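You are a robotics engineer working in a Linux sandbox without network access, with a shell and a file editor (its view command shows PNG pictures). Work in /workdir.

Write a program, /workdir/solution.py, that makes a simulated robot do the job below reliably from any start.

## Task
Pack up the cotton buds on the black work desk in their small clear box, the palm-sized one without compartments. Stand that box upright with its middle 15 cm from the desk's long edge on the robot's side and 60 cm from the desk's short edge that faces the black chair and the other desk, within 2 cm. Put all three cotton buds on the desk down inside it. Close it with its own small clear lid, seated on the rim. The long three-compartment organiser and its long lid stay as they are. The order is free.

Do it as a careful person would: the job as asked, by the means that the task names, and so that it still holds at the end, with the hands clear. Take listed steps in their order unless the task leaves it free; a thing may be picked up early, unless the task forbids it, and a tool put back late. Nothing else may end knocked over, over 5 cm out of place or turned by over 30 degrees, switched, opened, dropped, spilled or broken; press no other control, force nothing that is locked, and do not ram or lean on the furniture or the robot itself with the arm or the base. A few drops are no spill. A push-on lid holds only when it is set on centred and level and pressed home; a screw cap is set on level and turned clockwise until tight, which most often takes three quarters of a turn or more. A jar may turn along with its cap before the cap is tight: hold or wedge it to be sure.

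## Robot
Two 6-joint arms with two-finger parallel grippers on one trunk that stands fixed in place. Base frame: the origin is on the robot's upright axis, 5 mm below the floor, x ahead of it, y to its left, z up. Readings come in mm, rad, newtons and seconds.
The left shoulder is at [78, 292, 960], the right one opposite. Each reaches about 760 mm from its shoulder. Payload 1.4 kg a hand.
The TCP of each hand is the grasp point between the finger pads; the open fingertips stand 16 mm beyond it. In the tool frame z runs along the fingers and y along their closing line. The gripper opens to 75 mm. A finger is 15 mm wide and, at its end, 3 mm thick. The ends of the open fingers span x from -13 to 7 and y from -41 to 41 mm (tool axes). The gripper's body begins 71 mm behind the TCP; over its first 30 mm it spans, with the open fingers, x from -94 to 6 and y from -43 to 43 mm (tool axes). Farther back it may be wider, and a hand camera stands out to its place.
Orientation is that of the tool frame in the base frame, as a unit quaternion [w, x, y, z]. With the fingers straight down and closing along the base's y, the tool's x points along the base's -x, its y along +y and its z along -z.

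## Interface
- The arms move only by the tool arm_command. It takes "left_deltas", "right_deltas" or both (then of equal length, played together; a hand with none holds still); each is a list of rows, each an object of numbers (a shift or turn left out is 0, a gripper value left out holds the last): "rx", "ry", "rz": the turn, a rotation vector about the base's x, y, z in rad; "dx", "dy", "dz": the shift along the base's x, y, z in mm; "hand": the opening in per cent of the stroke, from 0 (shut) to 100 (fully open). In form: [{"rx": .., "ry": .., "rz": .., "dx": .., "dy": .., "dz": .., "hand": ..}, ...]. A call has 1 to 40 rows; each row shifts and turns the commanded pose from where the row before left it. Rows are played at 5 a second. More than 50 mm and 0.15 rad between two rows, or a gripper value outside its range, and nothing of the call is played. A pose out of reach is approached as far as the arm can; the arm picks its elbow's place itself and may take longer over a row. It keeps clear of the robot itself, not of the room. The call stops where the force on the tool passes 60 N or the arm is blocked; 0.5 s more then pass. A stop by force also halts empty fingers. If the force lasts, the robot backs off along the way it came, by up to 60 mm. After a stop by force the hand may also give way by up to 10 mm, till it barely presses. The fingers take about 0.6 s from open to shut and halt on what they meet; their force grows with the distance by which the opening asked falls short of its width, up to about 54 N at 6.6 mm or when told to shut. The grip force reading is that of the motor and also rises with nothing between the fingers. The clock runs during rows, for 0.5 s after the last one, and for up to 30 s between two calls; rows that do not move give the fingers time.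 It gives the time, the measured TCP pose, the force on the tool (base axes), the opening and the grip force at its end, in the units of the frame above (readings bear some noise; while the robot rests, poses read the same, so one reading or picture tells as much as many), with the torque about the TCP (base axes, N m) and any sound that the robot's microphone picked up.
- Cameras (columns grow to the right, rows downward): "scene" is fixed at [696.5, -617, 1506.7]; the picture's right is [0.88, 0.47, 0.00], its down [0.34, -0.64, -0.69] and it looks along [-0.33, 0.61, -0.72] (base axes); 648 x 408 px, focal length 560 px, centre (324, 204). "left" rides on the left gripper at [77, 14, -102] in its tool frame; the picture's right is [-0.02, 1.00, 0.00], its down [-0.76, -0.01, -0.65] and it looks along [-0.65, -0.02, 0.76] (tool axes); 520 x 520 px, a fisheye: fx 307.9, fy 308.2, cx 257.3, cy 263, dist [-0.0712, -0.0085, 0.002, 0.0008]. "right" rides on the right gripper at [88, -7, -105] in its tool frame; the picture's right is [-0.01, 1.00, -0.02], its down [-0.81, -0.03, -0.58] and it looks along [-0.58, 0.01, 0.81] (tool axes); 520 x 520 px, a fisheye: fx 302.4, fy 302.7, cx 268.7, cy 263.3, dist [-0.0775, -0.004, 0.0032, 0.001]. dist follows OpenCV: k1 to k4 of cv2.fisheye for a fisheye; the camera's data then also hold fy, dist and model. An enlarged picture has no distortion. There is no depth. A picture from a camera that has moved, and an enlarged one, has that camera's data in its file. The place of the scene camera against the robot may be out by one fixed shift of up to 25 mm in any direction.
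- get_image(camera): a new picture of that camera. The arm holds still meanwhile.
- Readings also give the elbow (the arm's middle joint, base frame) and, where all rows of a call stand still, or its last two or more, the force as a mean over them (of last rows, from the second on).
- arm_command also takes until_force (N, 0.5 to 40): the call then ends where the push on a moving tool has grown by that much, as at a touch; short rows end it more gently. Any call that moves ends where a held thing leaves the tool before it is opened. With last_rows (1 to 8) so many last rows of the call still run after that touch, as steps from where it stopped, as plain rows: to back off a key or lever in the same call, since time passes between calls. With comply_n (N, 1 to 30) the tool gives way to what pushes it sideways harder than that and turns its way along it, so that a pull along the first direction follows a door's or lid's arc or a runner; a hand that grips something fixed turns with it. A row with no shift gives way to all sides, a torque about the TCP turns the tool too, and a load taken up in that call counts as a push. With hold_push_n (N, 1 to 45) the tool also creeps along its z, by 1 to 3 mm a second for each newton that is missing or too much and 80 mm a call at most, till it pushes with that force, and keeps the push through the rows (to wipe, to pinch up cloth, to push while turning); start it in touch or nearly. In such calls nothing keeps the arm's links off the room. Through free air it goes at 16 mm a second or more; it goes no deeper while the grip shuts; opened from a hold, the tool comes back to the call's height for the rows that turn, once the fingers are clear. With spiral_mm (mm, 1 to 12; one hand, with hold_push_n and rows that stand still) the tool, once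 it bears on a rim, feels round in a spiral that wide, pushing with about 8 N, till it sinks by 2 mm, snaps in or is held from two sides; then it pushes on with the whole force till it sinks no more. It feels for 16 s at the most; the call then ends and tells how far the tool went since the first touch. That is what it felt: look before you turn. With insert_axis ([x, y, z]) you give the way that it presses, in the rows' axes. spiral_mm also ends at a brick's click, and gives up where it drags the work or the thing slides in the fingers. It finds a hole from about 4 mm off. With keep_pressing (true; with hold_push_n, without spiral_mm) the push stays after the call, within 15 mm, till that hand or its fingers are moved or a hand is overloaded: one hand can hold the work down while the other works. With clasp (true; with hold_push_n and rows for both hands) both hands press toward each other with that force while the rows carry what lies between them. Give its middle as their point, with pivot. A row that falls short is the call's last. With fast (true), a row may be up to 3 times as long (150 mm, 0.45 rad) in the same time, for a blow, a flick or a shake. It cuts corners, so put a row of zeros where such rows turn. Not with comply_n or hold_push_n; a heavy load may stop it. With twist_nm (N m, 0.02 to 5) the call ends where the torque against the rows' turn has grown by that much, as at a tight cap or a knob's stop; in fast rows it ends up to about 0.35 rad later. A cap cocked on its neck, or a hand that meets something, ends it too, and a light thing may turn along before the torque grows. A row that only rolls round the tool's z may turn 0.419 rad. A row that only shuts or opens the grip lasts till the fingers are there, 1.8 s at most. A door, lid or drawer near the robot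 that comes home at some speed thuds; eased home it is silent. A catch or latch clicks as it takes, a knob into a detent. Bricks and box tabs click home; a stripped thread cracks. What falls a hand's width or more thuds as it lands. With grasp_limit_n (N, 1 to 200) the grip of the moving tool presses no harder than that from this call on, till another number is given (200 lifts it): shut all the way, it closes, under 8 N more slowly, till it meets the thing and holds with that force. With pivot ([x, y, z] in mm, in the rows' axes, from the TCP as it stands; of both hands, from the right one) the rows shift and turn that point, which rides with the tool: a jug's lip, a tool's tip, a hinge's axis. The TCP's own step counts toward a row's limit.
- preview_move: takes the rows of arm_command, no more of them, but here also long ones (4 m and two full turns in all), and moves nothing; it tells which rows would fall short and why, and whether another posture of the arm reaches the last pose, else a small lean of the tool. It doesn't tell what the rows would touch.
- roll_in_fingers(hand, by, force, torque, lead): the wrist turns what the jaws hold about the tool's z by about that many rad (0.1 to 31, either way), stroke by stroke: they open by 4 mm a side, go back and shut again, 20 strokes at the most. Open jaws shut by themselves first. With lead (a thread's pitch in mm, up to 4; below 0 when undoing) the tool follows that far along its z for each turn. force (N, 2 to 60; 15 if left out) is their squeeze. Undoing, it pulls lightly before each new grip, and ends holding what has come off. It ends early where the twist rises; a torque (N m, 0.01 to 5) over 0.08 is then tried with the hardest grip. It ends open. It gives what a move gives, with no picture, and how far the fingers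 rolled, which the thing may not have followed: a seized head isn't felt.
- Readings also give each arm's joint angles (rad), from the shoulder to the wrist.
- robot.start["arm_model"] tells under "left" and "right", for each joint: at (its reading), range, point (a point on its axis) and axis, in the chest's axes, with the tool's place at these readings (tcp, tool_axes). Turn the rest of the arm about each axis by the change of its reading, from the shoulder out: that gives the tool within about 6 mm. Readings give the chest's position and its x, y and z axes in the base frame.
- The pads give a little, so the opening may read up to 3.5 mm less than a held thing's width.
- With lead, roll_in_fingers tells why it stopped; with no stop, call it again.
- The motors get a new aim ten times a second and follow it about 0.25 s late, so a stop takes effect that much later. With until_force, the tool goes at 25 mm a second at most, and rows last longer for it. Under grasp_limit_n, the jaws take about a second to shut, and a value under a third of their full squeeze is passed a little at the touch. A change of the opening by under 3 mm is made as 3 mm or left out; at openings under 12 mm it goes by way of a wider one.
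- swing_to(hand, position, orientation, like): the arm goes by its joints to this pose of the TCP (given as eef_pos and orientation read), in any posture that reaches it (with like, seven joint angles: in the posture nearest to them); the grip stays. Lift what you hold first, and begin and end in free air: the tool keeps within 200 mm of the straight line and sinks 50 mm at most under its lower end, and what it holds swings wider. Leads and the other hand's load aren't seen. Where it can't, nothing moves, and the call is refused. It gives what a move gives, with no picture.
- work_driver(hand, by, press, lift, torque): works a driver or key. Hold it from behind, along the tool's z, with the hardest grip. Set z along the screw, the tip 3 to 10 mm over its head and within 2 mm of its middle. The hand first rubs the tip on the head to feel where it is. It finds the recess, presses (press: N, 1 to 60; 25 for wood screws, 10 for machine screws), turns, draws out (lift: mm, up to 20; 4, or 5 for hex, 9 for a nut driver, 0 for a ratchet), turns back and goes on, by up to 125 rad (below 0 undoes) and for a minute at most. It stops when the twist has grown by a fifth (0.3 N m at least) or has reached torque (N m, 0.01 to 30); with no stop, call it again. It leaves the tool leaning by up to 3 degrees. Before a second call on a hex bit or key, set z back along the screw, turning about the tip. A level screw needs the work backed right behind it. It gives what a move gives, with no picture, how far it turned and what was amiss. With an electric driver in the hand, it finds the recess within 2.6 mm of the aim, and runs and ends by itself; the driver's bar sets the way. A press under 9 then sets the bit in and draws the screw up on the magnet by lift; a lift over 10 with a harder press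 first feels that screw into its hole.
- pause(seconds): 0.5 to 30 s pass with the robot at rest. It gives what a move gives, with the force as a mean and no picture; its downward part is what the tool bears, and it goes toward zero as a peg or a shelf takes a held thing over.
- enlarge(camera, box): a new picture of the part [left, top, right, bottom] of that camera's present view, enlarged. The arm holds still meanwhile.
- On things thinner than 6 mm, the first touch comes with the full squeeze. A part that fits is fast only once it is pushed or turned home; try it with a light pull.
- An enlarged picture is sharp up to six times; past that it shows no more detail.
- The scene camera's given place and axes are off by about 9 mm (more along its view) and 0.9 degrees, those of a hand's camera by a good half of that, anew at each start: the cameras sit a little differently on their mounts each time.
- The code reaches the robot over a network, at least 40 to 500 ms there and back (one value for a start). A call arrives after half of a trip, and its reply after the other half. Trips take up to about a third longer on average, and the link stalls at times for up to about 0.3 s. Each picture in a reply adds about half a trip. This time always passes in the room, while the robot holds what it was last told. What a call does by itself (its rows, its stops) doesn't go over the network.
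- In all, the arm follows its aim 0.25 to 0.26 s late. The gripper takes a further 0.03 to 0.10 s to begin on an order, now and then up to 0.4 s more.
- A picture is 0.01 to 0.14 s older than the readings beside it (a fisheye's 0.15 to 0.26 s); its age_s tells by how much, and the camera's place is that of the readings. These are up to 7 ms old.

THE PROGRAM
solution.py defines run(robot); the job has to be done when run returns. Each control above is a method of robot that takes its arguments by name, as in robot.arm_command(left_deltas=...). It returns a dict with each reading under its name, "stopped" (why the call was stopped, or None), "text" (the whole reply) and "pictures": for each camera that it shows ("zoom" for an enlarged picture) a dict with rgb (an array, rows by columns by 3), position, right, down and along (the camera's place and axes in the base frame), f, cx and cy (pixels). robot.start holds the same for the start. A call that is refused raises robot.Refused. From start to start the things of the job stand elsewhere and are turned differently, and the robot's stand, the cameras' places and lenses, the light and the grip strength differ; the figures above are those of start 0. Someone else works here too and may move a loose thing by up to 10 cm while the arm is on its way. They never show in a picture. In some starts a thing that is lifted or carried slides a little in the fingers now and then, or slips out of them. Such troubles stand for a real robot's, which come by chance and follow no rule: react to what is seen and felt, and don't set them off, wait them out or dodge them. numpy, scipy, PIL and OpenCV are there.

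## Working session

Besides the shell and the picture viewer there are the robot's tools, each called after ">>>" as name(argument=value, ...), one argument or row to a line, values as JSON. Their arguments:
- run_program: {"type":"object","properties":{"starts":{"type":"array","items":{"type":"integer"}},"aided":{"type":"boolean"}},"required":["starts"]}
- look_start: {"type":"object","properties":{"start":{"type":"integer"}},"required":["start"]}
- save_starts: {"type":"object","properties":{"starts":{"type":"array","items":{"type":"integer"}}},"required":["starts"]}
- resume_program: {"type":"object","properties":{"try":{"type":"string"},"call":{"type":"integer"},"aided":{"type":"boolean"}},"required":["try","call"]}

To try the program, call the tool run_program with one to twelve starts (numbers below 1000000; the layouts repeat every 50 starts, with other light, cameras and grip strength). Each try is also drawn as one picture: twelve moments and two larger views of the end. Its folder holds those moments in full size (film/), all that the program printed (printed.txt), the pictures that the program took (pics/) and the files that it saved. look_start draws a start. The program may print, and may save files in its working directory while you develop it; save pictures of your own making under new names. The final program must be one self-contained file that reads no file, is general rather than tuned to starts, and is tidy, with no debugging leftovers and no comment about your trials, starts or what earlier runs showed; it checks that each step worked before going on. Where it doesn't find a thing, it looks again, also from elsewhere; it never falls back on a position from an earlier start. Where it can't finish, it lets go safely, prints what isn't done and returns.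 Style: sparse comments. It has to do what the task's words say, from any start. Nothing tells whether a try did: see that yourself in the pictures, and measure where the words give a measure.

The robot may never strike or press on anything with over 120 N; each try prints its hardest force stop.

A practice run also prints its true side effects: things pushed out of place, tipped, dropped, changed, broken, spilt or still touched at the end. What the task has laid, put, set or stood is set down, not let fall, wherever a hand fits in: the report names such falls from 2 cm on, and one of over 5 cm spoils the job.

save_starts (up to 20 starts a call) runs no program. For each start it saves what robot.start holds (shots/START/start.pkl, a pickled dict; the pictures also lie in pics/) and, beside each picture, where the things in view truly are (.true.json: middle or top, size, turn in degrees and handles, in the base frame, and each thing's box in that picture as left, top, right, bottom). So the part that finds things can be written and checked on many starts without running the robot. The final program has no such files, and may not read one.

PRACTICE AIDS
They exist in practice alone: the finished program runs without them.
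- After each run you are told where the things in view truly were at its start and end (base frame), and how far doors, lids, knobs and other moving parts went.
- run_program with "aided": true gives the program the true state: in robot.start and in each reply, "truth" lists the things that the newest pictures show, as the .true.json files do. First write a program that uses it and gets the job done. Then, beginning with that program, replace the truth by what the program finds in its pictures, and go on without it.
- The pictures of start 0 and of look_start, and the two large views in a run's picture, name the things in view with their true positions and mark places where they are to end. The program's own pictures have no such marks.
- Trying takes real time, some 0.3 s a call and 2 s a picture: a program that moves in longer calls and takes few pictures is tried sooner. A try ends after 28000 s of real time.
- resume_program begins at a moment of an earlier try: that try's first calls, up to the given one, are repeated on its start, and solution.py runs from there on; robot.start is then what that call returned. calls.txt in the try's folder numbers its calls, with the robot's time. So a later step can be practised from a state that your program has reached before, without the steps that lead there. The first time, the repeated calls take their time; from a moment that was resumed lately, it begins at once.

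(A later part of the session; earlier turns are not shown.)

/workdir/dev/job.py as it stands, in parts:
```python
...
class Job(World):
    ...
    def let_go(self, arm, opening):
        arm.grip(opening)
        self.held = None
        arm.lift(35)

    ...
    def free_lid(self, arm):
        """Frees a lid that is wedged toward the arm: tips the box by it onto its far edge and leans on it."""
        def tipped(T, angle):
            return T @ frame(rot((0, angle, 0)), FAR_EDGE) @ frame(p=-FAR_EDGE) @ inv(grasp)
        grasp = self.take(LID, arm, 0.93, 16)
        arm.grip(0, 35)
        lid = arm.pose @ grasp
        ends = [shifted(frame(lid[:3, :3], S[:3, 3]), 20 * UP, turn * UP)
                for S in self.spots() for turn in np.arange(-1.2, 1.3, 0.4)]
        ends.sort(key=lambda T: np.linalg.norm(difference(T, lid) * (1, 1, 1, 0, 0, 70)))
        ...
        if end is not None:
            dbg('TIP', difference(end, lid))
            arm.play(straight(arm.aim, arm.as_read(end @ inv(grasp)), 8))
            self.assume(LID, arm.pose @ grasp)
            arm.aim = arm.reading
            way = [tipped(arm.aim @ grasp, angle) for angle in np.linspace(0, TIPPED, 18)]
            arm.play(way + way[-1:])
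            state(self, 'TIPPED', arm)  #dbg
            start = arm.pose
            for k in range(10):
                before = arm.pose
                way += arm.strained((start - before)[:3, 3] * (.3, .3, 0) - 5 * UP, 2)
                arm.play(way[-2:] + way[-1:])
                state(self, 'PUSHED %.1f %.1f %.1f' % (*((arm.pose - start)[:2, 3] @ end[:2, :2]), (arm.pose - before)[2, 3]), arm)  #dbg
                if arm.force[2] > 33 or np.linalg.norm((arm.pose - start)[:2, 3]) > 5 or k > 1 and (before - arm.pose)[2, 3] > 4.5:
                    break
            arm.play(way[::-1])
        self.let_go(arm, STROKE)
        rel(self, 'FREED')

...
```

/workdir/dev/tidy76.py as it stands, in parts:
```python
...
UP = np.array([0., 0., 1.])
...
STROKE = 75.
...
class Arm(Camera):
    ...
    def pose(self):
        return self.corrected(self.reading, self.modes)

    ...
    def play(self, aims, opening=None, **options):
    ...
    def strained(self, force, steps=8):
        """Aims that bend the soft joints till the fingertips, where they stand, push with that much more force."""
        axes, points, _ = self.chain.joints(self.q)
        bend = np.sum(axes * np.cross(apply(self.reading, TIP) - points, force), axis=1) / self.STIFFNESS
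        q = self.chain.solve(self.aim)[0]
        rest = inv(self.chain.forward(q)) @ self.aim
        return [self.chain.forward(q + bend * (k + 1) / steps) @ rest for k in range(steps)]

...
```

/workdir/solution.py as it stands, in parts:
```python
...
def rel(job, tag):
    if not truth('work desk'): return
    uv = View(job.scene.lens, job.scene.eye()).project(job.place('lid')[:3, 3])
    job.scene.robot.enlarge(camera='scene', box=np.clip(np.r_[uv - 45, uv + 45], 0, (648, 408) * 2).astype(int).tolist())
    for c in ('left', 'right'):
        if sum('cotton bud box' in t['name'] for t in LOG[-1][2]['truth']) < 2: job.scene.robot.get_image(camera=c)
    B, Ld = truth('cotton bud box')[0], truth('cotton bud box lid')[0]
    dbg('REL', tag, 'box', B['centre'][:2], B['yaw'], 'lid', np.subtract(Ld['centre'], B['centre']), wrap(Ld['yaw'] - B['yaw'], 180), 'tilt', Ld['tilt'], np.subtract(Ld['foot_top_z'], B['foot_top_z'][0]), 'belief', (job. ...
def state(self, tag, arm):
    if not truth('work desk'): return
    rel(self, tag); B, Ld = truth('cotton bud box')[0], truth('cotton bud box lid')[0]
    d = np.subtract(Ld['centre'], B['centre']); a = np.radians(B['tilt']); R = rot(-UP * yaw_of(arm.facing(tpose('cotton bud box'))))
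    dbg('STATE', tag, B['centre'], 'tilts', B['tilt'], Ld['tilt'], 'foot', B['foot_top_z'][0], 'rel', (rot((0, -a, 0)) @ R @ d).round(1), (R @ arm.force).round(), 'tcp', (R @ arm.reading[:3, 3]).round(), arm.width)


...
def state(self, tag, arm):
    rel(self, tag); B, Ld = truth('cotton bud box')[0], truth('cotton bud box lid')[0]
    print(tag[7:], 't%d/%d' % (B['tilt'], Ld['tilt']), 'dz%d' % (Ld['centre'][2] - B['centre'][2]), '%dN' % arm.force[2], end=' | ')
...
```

>>> resume_program(
  try="058_start117",
  call=264,
  aided=true,
)

```text
start 117: the program ran to its end; ended at 881 s after 59 calls; force stops 0; side effects: none; picture: runs/110_start117/film.png
truly, at the start (base frame, mm): cotton bud box middle [405.0, -206.0, 759.0], turned 1.0 degrees; work desk top [639.0, 141.0, 749.0], turned -84.0 degrees; cotton bud middle [408.0, 309.0, 751.0], turned -114.0 degrees; cotton bud middle [353.0, -100.0, 751.0], turned -76.0 degrees; cotton bud middle [559.0, 142.0, 751.0], turned -9.0 degrees; cotton bud box lid middle [589.0, 38.0, 753.0], turned 153.0 degrees
truly, at the end (base frame, mm): cotton bud box middle [440.0, 70.0, 759.0], turned 55.0 degrees; work desk top [639.0, 141.0, 749.0], turned -84.0 degrees; cotton bud middle [450.0, 69.0, 755.0], turned -142.0 degrees; cotton bud middle [430.0, 82.0, 755.0], turned -125.0 degrees; cotton bud middle [438.0, 77.0, 755.0], turned 53.0 degrees; cotton bud box lid middle [440.0, 70.0, 768.0], turned -126.0 degrees; pink bead pouch middle [727.0, 73.0, 752.0]; silver stud pouch middle [740.0, -1.0, 752.0]; empty film wrapper middle [767.0, -57.0, 751.0], its own corners [[728.0, -47.0, 754.0], [731.0, -69.0, 749.0], [806.0, -67.0, 754.0], [805.0, -45.0, 750.0]], 87% lying open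; nail sticker sheet middle [687.0, -221.0, 749.0], its own corners [[669.0, -269.0, 749.0], [728.0, -251.0, 749.0], [704.0, -172.0, 749.0], [645.0, -190.0, 749.0]], 100% lying open; black bead pouch middle [768.0, -148.0, 756.0]; pearl bead pouch middle [807.0, -117.0, 752.0]; clear box lid middle [782.0, 252.0, 755.0], turned -85.0 degrees
truly, parts that move: sixty second key slides from 0 (shut) to 2 (open) mm: -0 at the start, -0 to -0 on the way, -0 at the end; thirty second key slides from 0 (shut) to 2 (open) mm: -0 at the start, -0 to -0 on the way, -0 at the end
LIE False [[-1.  -0.1  0. ]] []
 t73/70 dz6 0N | 0.7 -0.4 -0.7 t74/70 dz6 5N | 1.7 0.1 -2.3 t74/71 dz5 9N | 0.2 0.5 -2.5 t74/71 dz4 11N | 0.2 0.9 -0.8 t73/71 dz2 16N | -2.5 0.9 -1.3 t72/72 dz2 21N | -1.8 2.5 -1.6 t72/72 dz2 25N | -2.4 2.8 -1.5 t72/72 dz2 30N | -0.6 4.5 -3.9 t72/72 dz2 32N | -0.6 4.4 -0.5 t72/72 dz2 36N | LIE True [] []
CLOSED
[18] TIP [-16.29 87.95 3.3 -0. 0. 0.8 ]
[43] REL FREED 54 lid [0. 1. 9.] 0 tilt 0 [15. 24.] 
[51] REL PRESSED 55 lid [0. 0. 9.] -1 tilt 0 [15. 24.]
```

>>> resume_program(
  try="058_start51",
  call=204,
  aided=true,
)

```text
start 51: the program ran to its end; ended at 820 s after 104 calls; force stops 0; side effects: none; picture: runs/111_start51/film.png
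truly, at the start (base frame, mm): cotton bud box middle [401.0, -124.0, 768.0], turned -3.0 degrees; work desk top [652.0, 47.0, 758.0], turned -91.0 degrees; cotton bud middle [428.0, 196.0, 760.0], turned -139.0 degrees; cotton bud middle [357.0, -3.0, 760.0], turned 64.0 degrees; cotton bud middle [586.0, 70.0, 760.0], turned 91.0 degrees; cotton bud box lid middle [582.0, -150.0, 763.0], turned 29.0 degrees; practice tile middle [559.0, 397.0, 763.0], turned -18.0 degrees
truly, at the end (base frame, mm): cotton bud box middle [427.0, -3.0, 768.0], turned -45.0 degrees; work desk top [652.0, 47.0, 758.0], turned -91.0 degrees; cotton bud middle [417.0, -19.0, 764.0], turned 140.0 degrees; cotton bud middle [435.0, -1.0, 764.0], turned -45.0 degrees; cotton bud middle [427.0, -9.0, 764.0], turned 135.0 degrees; cotton bud box lid middle [427.0, -3.0, 778.0], turned -45.0 degrees; pink bead pouch middle [731.0, -30.0, 761.0]; silver stud pouch middle [737.0, -105.0, 761.0]; empty film wrapper middle [757.0, -164.0, 761.0], its own corners [[719.0, -150.0, 763.0], [719.0, -172.0, 758.0], [794.0, -178.0, 763.0], [796.0, -156.0, 759.0]], 87% lying open; practice tile middle [559.0, 397.0, 763.0], turned -18.0 degrees; sixty second key middle [616.0, 502.0, 848.0], slid to -0.0 (shut 0.0, open 2.0); nail sticker sheet middle [658.0, -317.0, 759.0], its own corners [[635.0, -363.0, 758.0], [696.0, -352.0, 758.0], [681.0, -271.0, 758.0], [620.0, -283.0, 758.0]], 100% lying open; black bead pouch middle [747.0, -255.0, 765.0]; clear box lid middle [800.0, 141.0, 764.0], turned -89.0 degrees; thirty second key middle [617.0, 586.0, 848.0], slid to -0.0 (shut 0.0, open 2.0); pearl bead pouch middle [789.0, -228.0, 761.0]
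truly, parts that move: sixty second key slides from 0 (shut) to 2 (open) mm: -0 at the start, -0 to -0 on the way, -0 at the end; thirty second key slides from 0 (shut) to 2 (open) mm: -0 at the start, -0 to -0 on the way, -0 at the end
LIE False [[-1.  -0.1 -0. ]] []
LIE False [[-1.  -0.1 -0. ]] []
LIE False [[-1.  -0.1 -0. ]] []
LIE False [[-1.  -0.1 -0. ]] []
 t74/71 dz7 1N | 0.4 0.4 -1.7 t75/71 dz7 7N | 0.4 -0.1 -1.7 t75/72 dz7 12N | -0.6 -1.9 -5.1 t75/72 dz3 14N | LIE True [] []
CLOSED
[12] DRAG left 0.1 0 [351.43 46.85] [369.59 13.47]
[34] REL NUDGE 3 lid [-4. 0. 12.] 0 tilt 3 [15. 29.] 
[41] REL PRESSED 3 lid [-4. 0. 12.] 0 tilt 3 [15. 29.] 
[57] SETBACK the box was moved
[75] TIP [ 5.33 -10.35 2.47 0. -0. -0.8 ]
[88] REL FREED -45 lid [ 0. 0. 12.] 0 tilt 2 [15. 28.] 
[96] REL PRESSED -45 lid [ 0. 0. 10.] 0 tilt 0 [15. 24.]
```

>>> resume_program(
  try="071_start261",
  call=206,
  aided=true,
)

```text
start 261: the program crashed; ended at 530 s after 2 calls; force stops 0; side effects: none; picture: runs/112_start261/film.png
truly, at the start (base frame, mm): cotton bud box middle [521.0, -109.0, 770.0], turned -4.0 degrees; work desk top [716.0, 99.0, 760.0], turned -88.0 degrees; cotton bud middle [403.0, 184.0, 762.0], turned 33.0 degrees; cotton bud middle [418.0, 4.0, 762.0], turned -152.0 degrees; cotton bud middle [473.0, 293.0, 762.0], turned 95.0 degrees; cotton bud box lid middle [632.0, 102.0, 764.0], turned 156.0 degrees; practice tile middle [624.0, 423.0, 765.0], turned 42.0 degrees
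truly, at the end (base frame, mm): 
truly, parts that move: sixty second key slides from 0 (shut) to 2 (open) mm: -0 at the start, -0 to -0 on the way, -0 at the end; thirty second key slides from 0 (shut) to 2 (open) mm: -0 at the start, -0 to -0 on the way, -0 at the end
Traceback (most recent call last):
  File "solution.py", line 1760, in run
    try: _run(Rec(robot, old))
         ~~~~^^^^^^^^^^^^^^^^^
  File "solution.py", line 1710, in _run
    job = borrowed(robot)
  File "solution.py", line 1706, in borrowed
    job.assume(LID, tpose('cotton bud box lid'), 5); job.assume(BOX, tpose('cotton bud box'), 5)
                    ~~~~~^^^^^^^^^^^^^^^^^^^^^^
  File "solution.py", line 1133, in tpose
    t = truth(name)[k]
        ~~~~~~~~~~~^^^
IndexError: list index out of range
```

```bash
cd /workdir && python3 - <<'E'
src=open('dev/job.py').read()
a=src.index('            start = arm.pose\n            for k in range(10):'); b=src.index('            arm.play(way[::-1])\n        self.let_go(arm, STROKE)\n        rel(self, \'FREED\')')
new='''            places = [arm.pose[:3, 3]]
            for k in range(10):
                way += arm.strained((places[0] - places[-1]) * (.3, .3, 0) - 5 * UP, 2)
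                arm.play(way[-2:] + way[-1:])
                places.append(arm.pose[:3, 3])
                state(self, 'PUSHED %.1f %.1f %.1f' % (*((places[-1] - places[0])[:2] @ end[:2, :2]), places[-1][2] - places[-2][2]), arm)  #dbg
                has_slid = k > 1 and places[-2][2] - places[-1][2] > 4.4
                if has_slid or arm.force[2] > 32 or np.linalg.norm((places[-1] - places[0])[:2]) > 4:
                    break
'''
src=src[:a]+new+src[b:]
src=src.replace('''        """Frees a lid that is wedged toward the arm: tips the box by it onto its far edge and leans on it."""''',
'''        """Frees a lid that is wedged toward the arm: stands the box by it on its far edge and pushes it down.
        The hand stays right over that edge, and gives up if it strays, so that the box cannot topple."""''')
open('dev/job.py','w').write(src)
E
python3 dev/final.py && python3 -m py_compile solution.py && wc solution.py && diff dev/tidy76.py solution.py; awk 'length>120' solution.py | head; cp solution.py dev/tidy113.py; cp dev/job.py dev/job113.py; cat tmp/judge.py
```

```text
 1593  9571 74367 solution.py
923c923
<             return fit[2] + 0.15 * (12 < z < 22) - 0.3 * just_the_box
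---
>             return fit[2] + 0.15 * (12 < z < 22) + 0.025 * min(0, z + 1) - 0.3 * just_the_box
1110c1110
< FAR_EDGE, TIPPED = np.array([43., 0., -19.]), 1.02
---
> FAR_EDGE, TIPPED = np.array([43., 0., -19.]), 1.3
1269,1270c1269,1270
<     def take(self, shell, arm, pitch):
<         """Grasps the shell across its width and returns its pose in the tool's frame."""
---
>     def take(self, shell, arm, pitch, behind=0):
>         """Grasps the shell across its width, that far behind its middle, and returns its pose in the tool's frame."""
1279c1279
<         arm.go(over(T, shell.size[2] + 6, pitch), within=1.2)
---
>         arm.go(over(T @ flat(-behind, 0, 0, 0), shell.size[2] + 6, pitch), within=1.2)
1473c1473,1474
<         """Frees a lid that is wedged toward the arm: tips the box by it onto its far edge and leans on it."""
---
>         """Frees a lid that is wedged toward the arm: stands the box by it on its far edge and pushes it down.
>         The hand stays right over that edge, and gives up if it strays, so that the box cannot topple."""
1476,1477c1477,1478
<         grasp = self.take(LID, arm, 0.7)
<         arm.grip(0, 25)
---
>         grasp = self.take(LID, arm, 0.93, 16)
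>         arm.grip(0, 35)
1489,1493c1490,1497
<             start = arm.pose
<             for _ in range(9):
<                 if (arm.pose - start)[:3, 3] @ end[:3, 0] < 7 and arm.force[2] < 35:
<                     way += arm.strained(1.3 * end[:3, 0] - 5 * UP, 2)
<                     arm.play(way[-2:] + way[-1:])
---
>             places = [arm.pose[:3, 3]]
>             for k in range(10):
>                 way += arm.strained((places[0] - places[-1]) * (.3, .3, 0) - 5 * UP, 2)
>                 arm.play(way[-2:] + way[-1:])
>                 places.append(arm.pose[:3, 3])
>                 has_slid = k > 1 and places[-2][2] - places[-1][2] > 4.4
>                 if has_slid or arm.force[2] > 32 or np.linalg.norm((places[-1] - places[0])[:2]) > 4:
>                     break
"""lines: start | box x y z yaw | desk x y z yaw | 3 x bud x y z | lid x y z yaw"""
import sys,json,glob,numpy as np
size=next(t for f in sorted(glob.glob('shots/*/pics/*scene.true.json'))[:1] for t in (lambda j: j if isinstance(j,list) else next(v for v in j.values() if isinstance(v,list)))(json.load(open(f))) if t['name']=='work desk')['size']
for l in sys.stdin:
    if not l.strip(): continue
    v=np.array(l.replace('|',' ').split(),float); B,D,U,L=v[1:5],v[5:9],v[9:18].reshape(3,3),v[18:22]
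    ax=lambda a:np.array([[np.cos(a),np.sin(a)],[-np.sin(a),np.cos(a)]])
    p=ax(np.radians(D[3]))@(B[:2]-D[:2]); short,long_=size[0]/2-p[0],size[1]/2+p[1]
    e=np.hypot(short-600,long_-150); e2=np.hypot(short-596.5,long_-146)
    ins=sum(np.all(abs(ax(np.radians(B[3]))@(u[:2]-B[:2]))<(12,29)) and u[2]<B[2]+2 for u in U)
    rel=L[:3]-B[:3]; dy=(L[3]-B[3]+90)%180-90
    ok=max(e,e2)<=20 and ins==3 and abs(rel[:2]).max()<=1 and 9<=rel[2]<=10 and abs(dy)<=1 and 9<=B[2]-D[2]<=11
    print(int(v[0]),'OK ' if ok else 'BAD','edges %.0f %.0f off %.0f (mark %.0f)'%(long_,short,e,e2),'buds',ins,'lid',rel,dy)
```

>>> run_program(
  starts=[500,501,502,503,504,505,506,507,508,509,510,511],
)

```text
start 500: the program ran to its end; ended at 682 s after 255 calls; force stops 0; side effects: none; picture: runs/113_start500/film.png
truly, at the start (base frame, mm): cotton bud box middle [475.0, -127.0, 765.0], turned 4.0 degrees; work desk top [731.0, 139.0, 755.0], turned -87.0 degrees; cotton bud middle [407.0, 264.0, 757.0], turned -177.0 degrees; cotton bud middle [415.0, -27.0, 757.0], turned -77.0 degrees; cotton bud middle [514.0, 349.0, 757.0], turned 104.0 degrees; cotton bud box lid middle [588.0, -124.0, 760.0], turned -56.0 degrees
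truly, at the end (base frame, mm): cotton bud box middle [525.0, 123.0, 765.0], turned 2.0 degrees; work desk top [731.0, 139.0, 755.0], turned -87.0 degrees; cotton bud middle [523.0, 108.0, 761.0], turned -178.0 degrees; cotton bud middle [521.0, 143.0, 761.0], turned -177.0 degrees; cotton bud middle [521.0, 122.0, 761.0], turned -178.0 degrees; cotton bud box lid middle [525.0, 123.0, 775.0], turned 2.0 degrees; practice tile middle [598.0, 454.0, 760.0], turned 40.0 degrees; sixty second key middle [669.0, 591.0, 845.0], slid to -0.0 (shut 0.0, open 2.0)
truly, parts that move: sixty second key slides from 0 (shut) to 2 (open) mm: -0 at the start, -0 to -0 on the way, -0 at the end; thirty second key slides from 0 (shut) to 2 (open) mm: -0 at the start, -0 to -0 on the way, -0 at the end

start 501: the program ran to its end; ended at 682 s after 223 calls; force stops 0; side effects: none; picture: runs/113_start501/film.png
truly, at the start (base frame, mm): cotton bud box middle [401.0, -124.0, 768.0], turned -3.0 degrees; work desk top [652.0, 47.0, 758.0], turned -91.0 degrees; cotton bud middle [428.0, 196.0, 760.0], turned -139.0 degrees; cotton bud middle [357.0, -3.0, 760.0], turned 64.0 degrees; cotton bud middle [586.0, 70.0, 760.0], turned 91.0 degrees; cotton bud box lid middle [582.0, -150.0, 763.0], turned 29.0 degrees; practice tile middle [559.0, 397.0, 763.0], turned -18.0 degrees; nail sticker sheet middle [658.0, -317.0, 759.0], its own corners [[635.0, -363.0, 758.0], [696.0, -352.0, 758.0], [681.0, -271.0, 758.0], [620.0, -283.0, 758.0]], 100% lying open
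truly, at the end (base frame, mm): cotton bud box middle [442.0, 38.0, 768.0], turned -6.0 degrees; work desk top [652.0, 47.0, 758.0], turned -91.0 degrees; cotton bud middle [439.0, 22.0, 764.0], turned 172.0 degrees; cotton bud middle [439.0, 46.0, 764.0], turned -5.0 degrees; cotton bud middle [440.0, 40.0, 764.0], turned 175.0 degrees; cotton bud box lid middle [443.0, 38.0, 778.0], turned -6.0 degrees; practice tile middle [559.0, 397.0, 763.0], turned -18.0 degrees; sixty second key middle [616.0, 502.0, 848.0], slid to -0.0 (shut 0.0, open 2.0); thirty second key middle [617.0, 586.0, 848.0], slid to -0.0 (shut 0.0, open 2.0); nail lamp middle [651.0, 544.0, 803.0], turned -91.0 degrees
truly, parts that move: sixty second key slides from 0 (shut) to 2 (open) mm: -0 at the start, -0 to -0 on the way, -0 at the end; thirty second key slides from 0 (shut) to 2 (open) mm: -0 at the start, -0 to -0 on the way, -0 at the end

start 502: the program ran to its end; ended at 770 s after 268 calls; force stops 0; side effects: none; picture: runs/113_start502/film.png
truly, at the start (base frame, mm): cotton bud box middle [471.0, -126.0, 762.0], turned -2.0 degrees; work desk top [710.0, -6.0, 752.0], turned -92.0 degrees; cotton bud middle [387.0, 225.0, 754.0], turned -58.0 degrees; cotton bud middle [397.0, 28.0, 754.0], turned 155.0 degrees; cotton bud middle [637.0, 214.0, 754.0], turned -149.0 degrees; cotton bud box lid middle [674.0, -108.0, 757.0], turned -126.0 degrees
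truly, at the end (base frame, mm): cotton bud box middle [504.0, -8.0, 762.0], turned -4.0 degrees; work desk top [710.0, -6.0, 752.0], turned -92.0 degrees; cotton bud middle [499.0, -25.0, 758.0], turned -2.0 degrees; cotton bud middle [500.0, 1.0, 758.0], turned 180.0 degrees; cotton bud middle [501.0, -7.0, 758.0], turned 178.0 degrees; cotton bud box lid middle [505.0, -8.0, 772.0], turned 176.0 degrees; sixty second key middle [688.0, 450.0, 842.0], slid to -0.0 (shut 0.0, open 2.0); thirty second key middle [692.0, 534.0, 842.0], slid to -0.0 (shut 0.0, open 2.0)
truly, parts that move: sixty second key slides from 0 (shut) to 2 (open) mm: -0 at the start, -0 to -0 on the way, -0 at the end; thirty second key slides from 0 (shut) to 2 (open) mm: -0 at the start, -0 to -0 on the way, -0 at the end

start 503: the program ran to its end; ended at 699 s after 288 calls; force stops 0; side effects: none; picture: runs/113_start503/film.png
truly, at the start (base frame, mm): cotton bud box middle [480.0, -187.0, 764.0], turned 9.0 degrees; work desk top [681.0, 107.0, 754.0], turned -84.0 degrees; cotton bud middle [376.0, 126.0, 756.0], turned 128.0 degrees; cotton bud middle [468.0, -70.0, 756.0], turned 62.0 degrees; cotton bud middle [546.0, 321.0, 756.0], turned -77.0 degrees; cotton bud box lid middle [659.0, -92.0, 758.0], turned 73.0 degrees
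truly, at the end (base frame, mm): cotton bud box middle [476.0, 76.0, 764.0], turned 1.0 degrees; work desk top [681.0, 107.0, 754.0], turned -84.0 degrees; cotton bud middle [474.0, 52.0, 760.0], turned -179.0 degrees; cotton bud middle [472.0, 83.0, 760.0], turned 0.0 degrees; cotton bud middle [472.0, 73.0, 760.0], turned 1.0 degrees; cotton bud box lid middle [477.0, 76.0, 773.0], turned 1.0 degrees; sixty second key middle [596.0, 555.0, 844.0], slid to -0.0 (shut 0.0, open 2.0); practice tile middle [574.0, 434.0, 759.0], turned 4.0 degrees; thirty second key middle [588.0, 639.0, 844.0], slid to -0.0 (shut 0.0, open 2.0); nail lamp middle [626.0, 600.0, 798.0], turned -84.0 degrees
truly, parts that move: sixty second key slides from 0 (shut) to 2 (open) mm: -0 at the start, -0 to -0 on the way, -0 at the end; thirty second key slides from 0 (shut) to 2 (open) mm: -0 at the start, -0 to -0 on the way, -0 at the end

start 504: the program ran to its end; ended at 781 s after 312 calls; force stops 0; side effects: none; picture: runs/113_start504/film.png
truly, at the start (base frame, mm): cotton bud box middle [416.0, -318.0, 758.0], turned -1.0 degrees; work desk top [682.0, 13.0, 748.0], turned -94.0 degrees; cotton bud middle [376.0, 94.0, 750.0], turned 142.0 degrees; cotton bud middle [397.0, -155.0, 750.0], turned -81.0 degrees; cotton bud middle [591.0, 96.0, 750.0], turned 161.0 degrees; cotton bud box lid middle [589.0, -108.0, 752.0], turned 150.0 degrees
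truly, at the end (base frame, mm): cotton bud box middle [470.0, 18.0, 758.0], turned -55.0 degrees; work desk top [682.0, 13.0, 748.0], turned -94.0 degrees; cotton bud middle [452.0, 1.0, 754.0], turned 125.0 degrees; cotton bud middle [478.0, 19.0, 754.0], turned 125.0 degrees; cotton bud middle [469.0, 13.0, 754.0], turned 125.0 degrees; cotton bud box lid middle [469.0, 19.0, 767.0], turned 125.0 degrees; sixty second key middle [671.0, 469.0, 838.0], slid to -0.0 (shut 0.0, open 2.0); thirty second key middle [676.0, 553.0, 838.0], slid to -0.0 (shut 0.0, open 2.0); practice tile middle [638.0, 315.0, 753.0], turned -51.0 degrees
truly, parts that move: sixty second key slides from 0 (shut) to 2 (open) mm: -0 at the start, -0 to -0 on the way, -0 at the end; thirty second key slides from 0 (shut) to 2 (open) mm: -0 at the start, -0 to -0 on the way, -0 at the end

start 505: the program ran to its end; ended at 1087 s after 407 calls; force stops 0; side effects: none; picture: runs/113_start505/film.png
truly, at the start (base frame, mm): cotton bud box middle [387.0, -257.0, 765.0], turned -1.0 degrees; work desk top [664.0, 75.0, 755.0], turned -85.0 degrees; cotton bud middle [527.0, 183.0, 757.0], turned -90.0 degrees; cotton bud middle [400.0, -117.0, 757.0], turned -134.0 degrees; cotton bud middle [407.0, 248.0, 757.0], turned -117.0 degrees; cotton bud box lid middle [603.0, -135.0, 760.0], turned 61.0 degrees
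truly, at the end (base frame, mm): cotton bud box middle [458.0, 50.0, 765.0], turned -72.0 degrees; work desk top [664.0, 75.0, 755.0], turned -85.0 degrees; cotton bud middle [452.0, 44.0, 761.0], turned -69.0 degrees; cotton bud middle [462.0, 47.0, 761.0], turned 109.0 degrees; cotton bud middle [437.0, 38.0, 761.0], turned 108.0 degrees; cotton bud box lid middle [458.0, 50.0, 775.0], turned -72.0 degrees; sixty second key middle [586.0, 524.0, 845.0], slid to -0.0 (shut 0.0, open 2.0); thirty second key middle [579.0, 608.0, 845.0], slid to -0.0 (shut 0.0, open 2.0); nail lamp middle [616.0, 569.0, 800.0], turned -85.0 degrees; practice tile middle [615.0, 407.0, 760.0], turned -12.0 degrees
truly, parts that move: sixty second key slides from 0 (shut) to 2 (open) mm: -0 at the start, -0 to -0 on the way, -0 at the end; thirty second key slides from 0 (shut) to 2 (open) mm: -0 at the start, -0 to -0 on the way, -0 at the end

start 506: the program ran to its end; ended at 630 s after 226 calls; force stops 0; side effects: none; picture: runs/113_start506/film.png
truly, at the start (base frame, mm): cotton bud box middle [380.0, -306.0, 752.0], turned -7.0 degrees; work desk top [655.0, -34.0, 742.0], turned -96.0 degrees; cotton bud middle [448.0, 74.0, 744.0], turned 108.0 degrees; cotton bud middle [338.0, -112.0, 744.0], turned -31.0 degrees; cotton bud middle [540.0, 10.0, 744.0], turned -68.0 degrees; cotton bud box lid middle [478.0, -186.0, 747.0], turned -66.0 degrees; nail sticker sheet middle [625.0, -398.0, 743.0], its own corners [[598.0, -441.0, 742.0], [660.0, -436.0, 742.0], [653.0, -354.0, 742.0], [591.0, -359.0, 742.0]], 100% lying open
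truly, at the end (base frame, mm): cotton bud box middle [441.0, -28.0, 752.0], turned -7.0 degrees; work desk top [655.0, -34.0, 742.0], turned -96.0 degrees; cotton bud middle [435.0, -47.0, 748.0], turned 171.0 degrees; cotton bud middle [438.0, -17.0, 748.0], turned -6.0 degrees; cotton bud middle [436.0, -34.0, 748.0], turned -7.0 degrees; cotton bud box lid middle [442.0, -27.0, 762.0], turned -7.0 degrees; sixty second key middle [663.0, 422.0, 832.0], slid to -0.0 (shut 0.0, open 2.0); nail sticker sheet middle [625.0, -398.0, 743.0], its own corners [[598.0, -441.0, 742.0], [660.0, -436.0, 742.0], [653.0, -354.0, 742.0], [591.0, -359.0, 742.0]], 100% lying open; thirty second key middle [672.0, 506.0, 832.0], slid to -0.0 (shut 0.0, open 2.0); beige cloth middle [652.0, -545.0, 748.0], its own corners [[746.0, -473.0, 750.0], [738.0, -486.0, 753.0], [734.0, -511.0, 757.0], [743.0, -472.0, 747.0]], 26% lying open
truly, parts that move: sixty second key slides from 0 (shut) to 2 (open) mm: -0 at the start, -0 to -0 on the way, -0 at the end; thirty second key slides from 0 (shut) to 2 (open) mm: -0 at the start, -0 to -0 on the way, -0 at the end

start 507: the program ran to its end; ended at 528 s after 220 calls; force stops 0; side effects: none; picture: runs/113_start507/film.png
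truly, at the start (base frame, mm): cotton bud box middle [370.0, -222.0, 759.0], turned -8.0 degrees; work desk top [670.0, -20.0, 749.0], turned -93.0 degrees; cotton bud middle [486.0, 151.0, 751.0], turned 148.0 degrees; cotton bud middle [394.0, -155.0, 751.0], turned 0.0 degrees; cotton bud middle [455.0, 208.0, 751.0], turned -4.0 degrees; cotton bud box lid middle [519.0, -185.0, 753.0], turned -82.0 degrees; nail sticker sheet middle [661.0, -385.0, 750.0], its own corners [[636.0, -430.0, 749.0], [697.0, -421.0, 749.0], [686.0, -340.0, 749.0], [624.0, -348.0, 749.0]], 100% lying open; silver stud pouch middle [748.0, -176.0, 752.0]
truly, at the end (base frame, mm): cotton bud box middle [461.0, -20.0, 759.0], turned -5.0 degrees; work desk top [670.0, -20.0, 749.0], turned -93.0 degrees; cotton bud middle [457.0, -25.0, 755.0], turned 176.0 degrees; cotton bud middle [458.0, -13.0, 755.0], turned -5.0 degrees; cotton bud middle [455.0, -42.0, 755.0], turned -5.0 degrees; cotton bud box lid middle [462.0, -20.0, 768.0], turned 175.0 degrees; sixty second key middle [653.0, 436.0, 839.0], slid to -0.0 (shut 0.0, open 2.0); thirty second key middle [657.0, 520.0, 839.0], slid to -0.0 (shut 0.0, open 2.0); practice tile middle [616.0, 272.0, 754.0], turned -16.0 degrees; nail lamp middle [689.0, 476.0, 794.0], turned -93.0 degrees
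truly, parts that move: sixty second key slides from 0 (shut) to 2 (open) mm: -0 at the start, -0 to -0 on the way, -0 at the end; thirty second key slides from 0 (shut) to 2 (open) mm: -0 at the start, -0 to -0 on the way, -0 at the end

start 508: the program ran to its end; ended at 829 s after 336 calls; force stops 0; side effects: none; picture: runs/113_start508/film.png
truly, at the start (base frame, mm): cotton bud box middle [441.0, -249.0, 758.0], turned 0.0 degrees; work desk top [706.0, 50.0, 748.0], turned -89.0 degrees; cotton bud middle [407.0, 234.0, 750.0], turned -3.0 degrees; cotton bud middle [435.0, -169.0, 750.0], turned -131.0 degrees; cotton bud middle [684.0, 153.0, 750.0], turned -81.0 degrees; cotton bud box lid middle [670.0, -28.0, 753.0], turned -104.0 degrees
truly, at the end (base frame, mm): cotton bud box middle [498.0, 33.0, 758.0], turned -9.0 degrees; work desk top [706.0, 50.0, 748.0], turned -89.0 degrees; cotton bud middle [492.0, 11.0, 754.0], turned -7.0 degrees; cotton bud middle [496.0, 35.0, 754.0], turned 172.0 degrees; cotton bud middle [494.0, 23.0, 754.0], turned -8.0 degrees; cotton bud box lid middle [498.0, 33.0, 768.0], turned 171.0 degrees
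truly, parts that move: sixty second key slides from 0 (shut) to 2 (open) mm: -0 at the start, -0 to -0 on the way, -0 at the end; thirty second key slides from 0 (shut) to 2 (open) mm: -0 at the start, -0 to -0 on the way, -0 at the end

start 509: the program ran to its end; ended at 785 s after 279 calls; force stops 0; side effects: none; picture: runs/113_start509/film.png
truly, at the start (base frame, mm): cotton bud box middle [376.0, -143.0, 758.0], turned -1.0 degrees; work desk top [652.0, 134.0, 748.0], turned -86.0 degrees; cotton bud middle [318.0, 172.0, 750.0], turned -79.0 degrees; cotton bud middle [338.0, 47.0, 750.0], turned 167.0 degrees; cotton bud middle [386.0, 287.0, 750.0], turned -75.0 degrees; cotton bud box lid middle [616.0, -107.0, 752.0], turned 23.0 degrees; nail sticker sheet middle [684.0, -229.0, 749.0], its own corners [[665.0, -277.0, 748.0], [725.0, -261.0, 748.0], [704.0, -182.0, 748.0], [644.0, -197.0, 748.0]], 100% lying open
truly, at the end (base frame, mm): cotton bud box middle [449.0, 109.0, 758.0], turned 1.0 degrees; work desk top [652.0, 134.0, 748.0], turned -86.0 degrees; cotton bud middle [446.0, 92.0, 754.0], turned 0.0 degrees; cotton bud middle [448.0, 117.0, 754.0], turned -179.0 degrees; cotton bud middle [447.0, 105.0, 754.0], turned 1.0 degrees; cotton bud box lid middle [450.0, 109.0, 767.0], turned 1.0 degrees; sixty second key middle [582.0, 585.0, 838.0], slid to -0.0 (shut 0.0, open 2.0); thirty second key middle [576.0, 669.0, 838.0], slid to -0.0 (shut 0.0, open 2.0); practice tile middle [610.0, 432.0, 753.0], turned 49.0 degrees; nail lamp middle [613.0, 629.0, 793.0], turned -86.0 degrees
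truly, parts that move: sixty second key slides from 0 (shut) to 2 (open) mm: -0 at the start, -0 to -0 on the way, -0 at the end; thirty second key slides from 0 (shut) to 2 (open) mm: -0 at the start, -0 to -0 on the way, -0 at the end

start 510: the program ran to its end; ended at 557 s after 219 calls; force stops 0; side effects: none; picture: runs/113_start510/film.png
truly, at the start (base frame, mm): cotton bud box middle [434.0, -250.0, 751.0], turned -4.0 degrees; work desk top [733.0, -52.0, 741.0], turned -95.0 degrees; cotton bud middle [589.0, 37.0, 743.0], turned -33.0 degrees; cotton bud middle [493.0, -169.0, 743.0], turned -92.0 degrees; cotton bud middle [636.0, 151.0, 743.0], turned 149.0 degrees; cotton bud box lid middle [602.0, -188.0, 745.0], turned -165.0 degrees
truly, at the end (base frame, mm): cotton bud box middle [524.0, -45.0, 751.0], turned -10.0 degrees; work desk top [733.0, -52.0, 741.0], turned -95.0 degrees; cotton bud middle [519.0, -59.0, 747.0], turned -10.0 degrees; cotton bud middle [522.0, -33.0, 747.0], turned 172.0 degrees; cotton bud middle [521.0, -46.0, 747.0], turned 171.0 degrees; cotton bud box lid middle [524.0, -45.0, 760.0], turned 170.0 degrees

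start 511: the program ran to its end; ended at 660 s after 246 calls; force stops 0; side effects: none; picture: runs/113_start511/film.png
truly, at the start (base frame, mm): cotton bud box middle [520.0, -109.0, 770.0], turned -4.0 degrees; work desk top [716.0, 99.0, 760.0], turned -88.0 degrees; cotton bud middle [403.0, 184.0, 762.0], turned 33.0 degrees; cotton bud middle [418.0, 4.0, 762.0], turned -152.0 degrees; cotton bud middle [473.0, 293.0, 762.0], turned 95.0 degrees; cotton bud box lid middle [632.0, 102.0, 764.0], turned 156.0 degrees; practice tile middle [624.0, 423.0, 765.0], turned 42.0 degrees
truly, at the end (base frame, mm): cotton bud box middle [509.0, 82.0, 770.0], turned 2.0 degrees; work desk top [716.0, 99.0, 760.0], turned -88.0 degrees; cotton bud middle [507.0, 75.0, 766.0], turned 5.0 degrees; cotton bud middle [506.0, 96.0, 766.0], turned -175.0 degrees; cotton bud middle [506.0, 84.0, 766.0], turned -178.0 degrees; cotton bud box lid middle [509.0, 82.0, 779.0], turned -177.0 degrees; practice tile middle [624.0, 423.0, 765.0], turned 42.0 degrees; sixty second key middle [662.0, 552.0, 850.0], slid to -0.0 (shut 0.0, open 2.0); thirty second key middle [659.0, 636.0, 850.0], slid to -0.0 (shut 0.0, open 2.0)
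truly, parts that move: sixty second key slides from 0 (shut) to 2 (open) mm: -0 at the start, -0 to -0 on the way, -0 at the end; thirty second key slides from 0 (shut) to 2 (open) mm: -0 at the start, -0 to -0 on the way, -0 at the end
```

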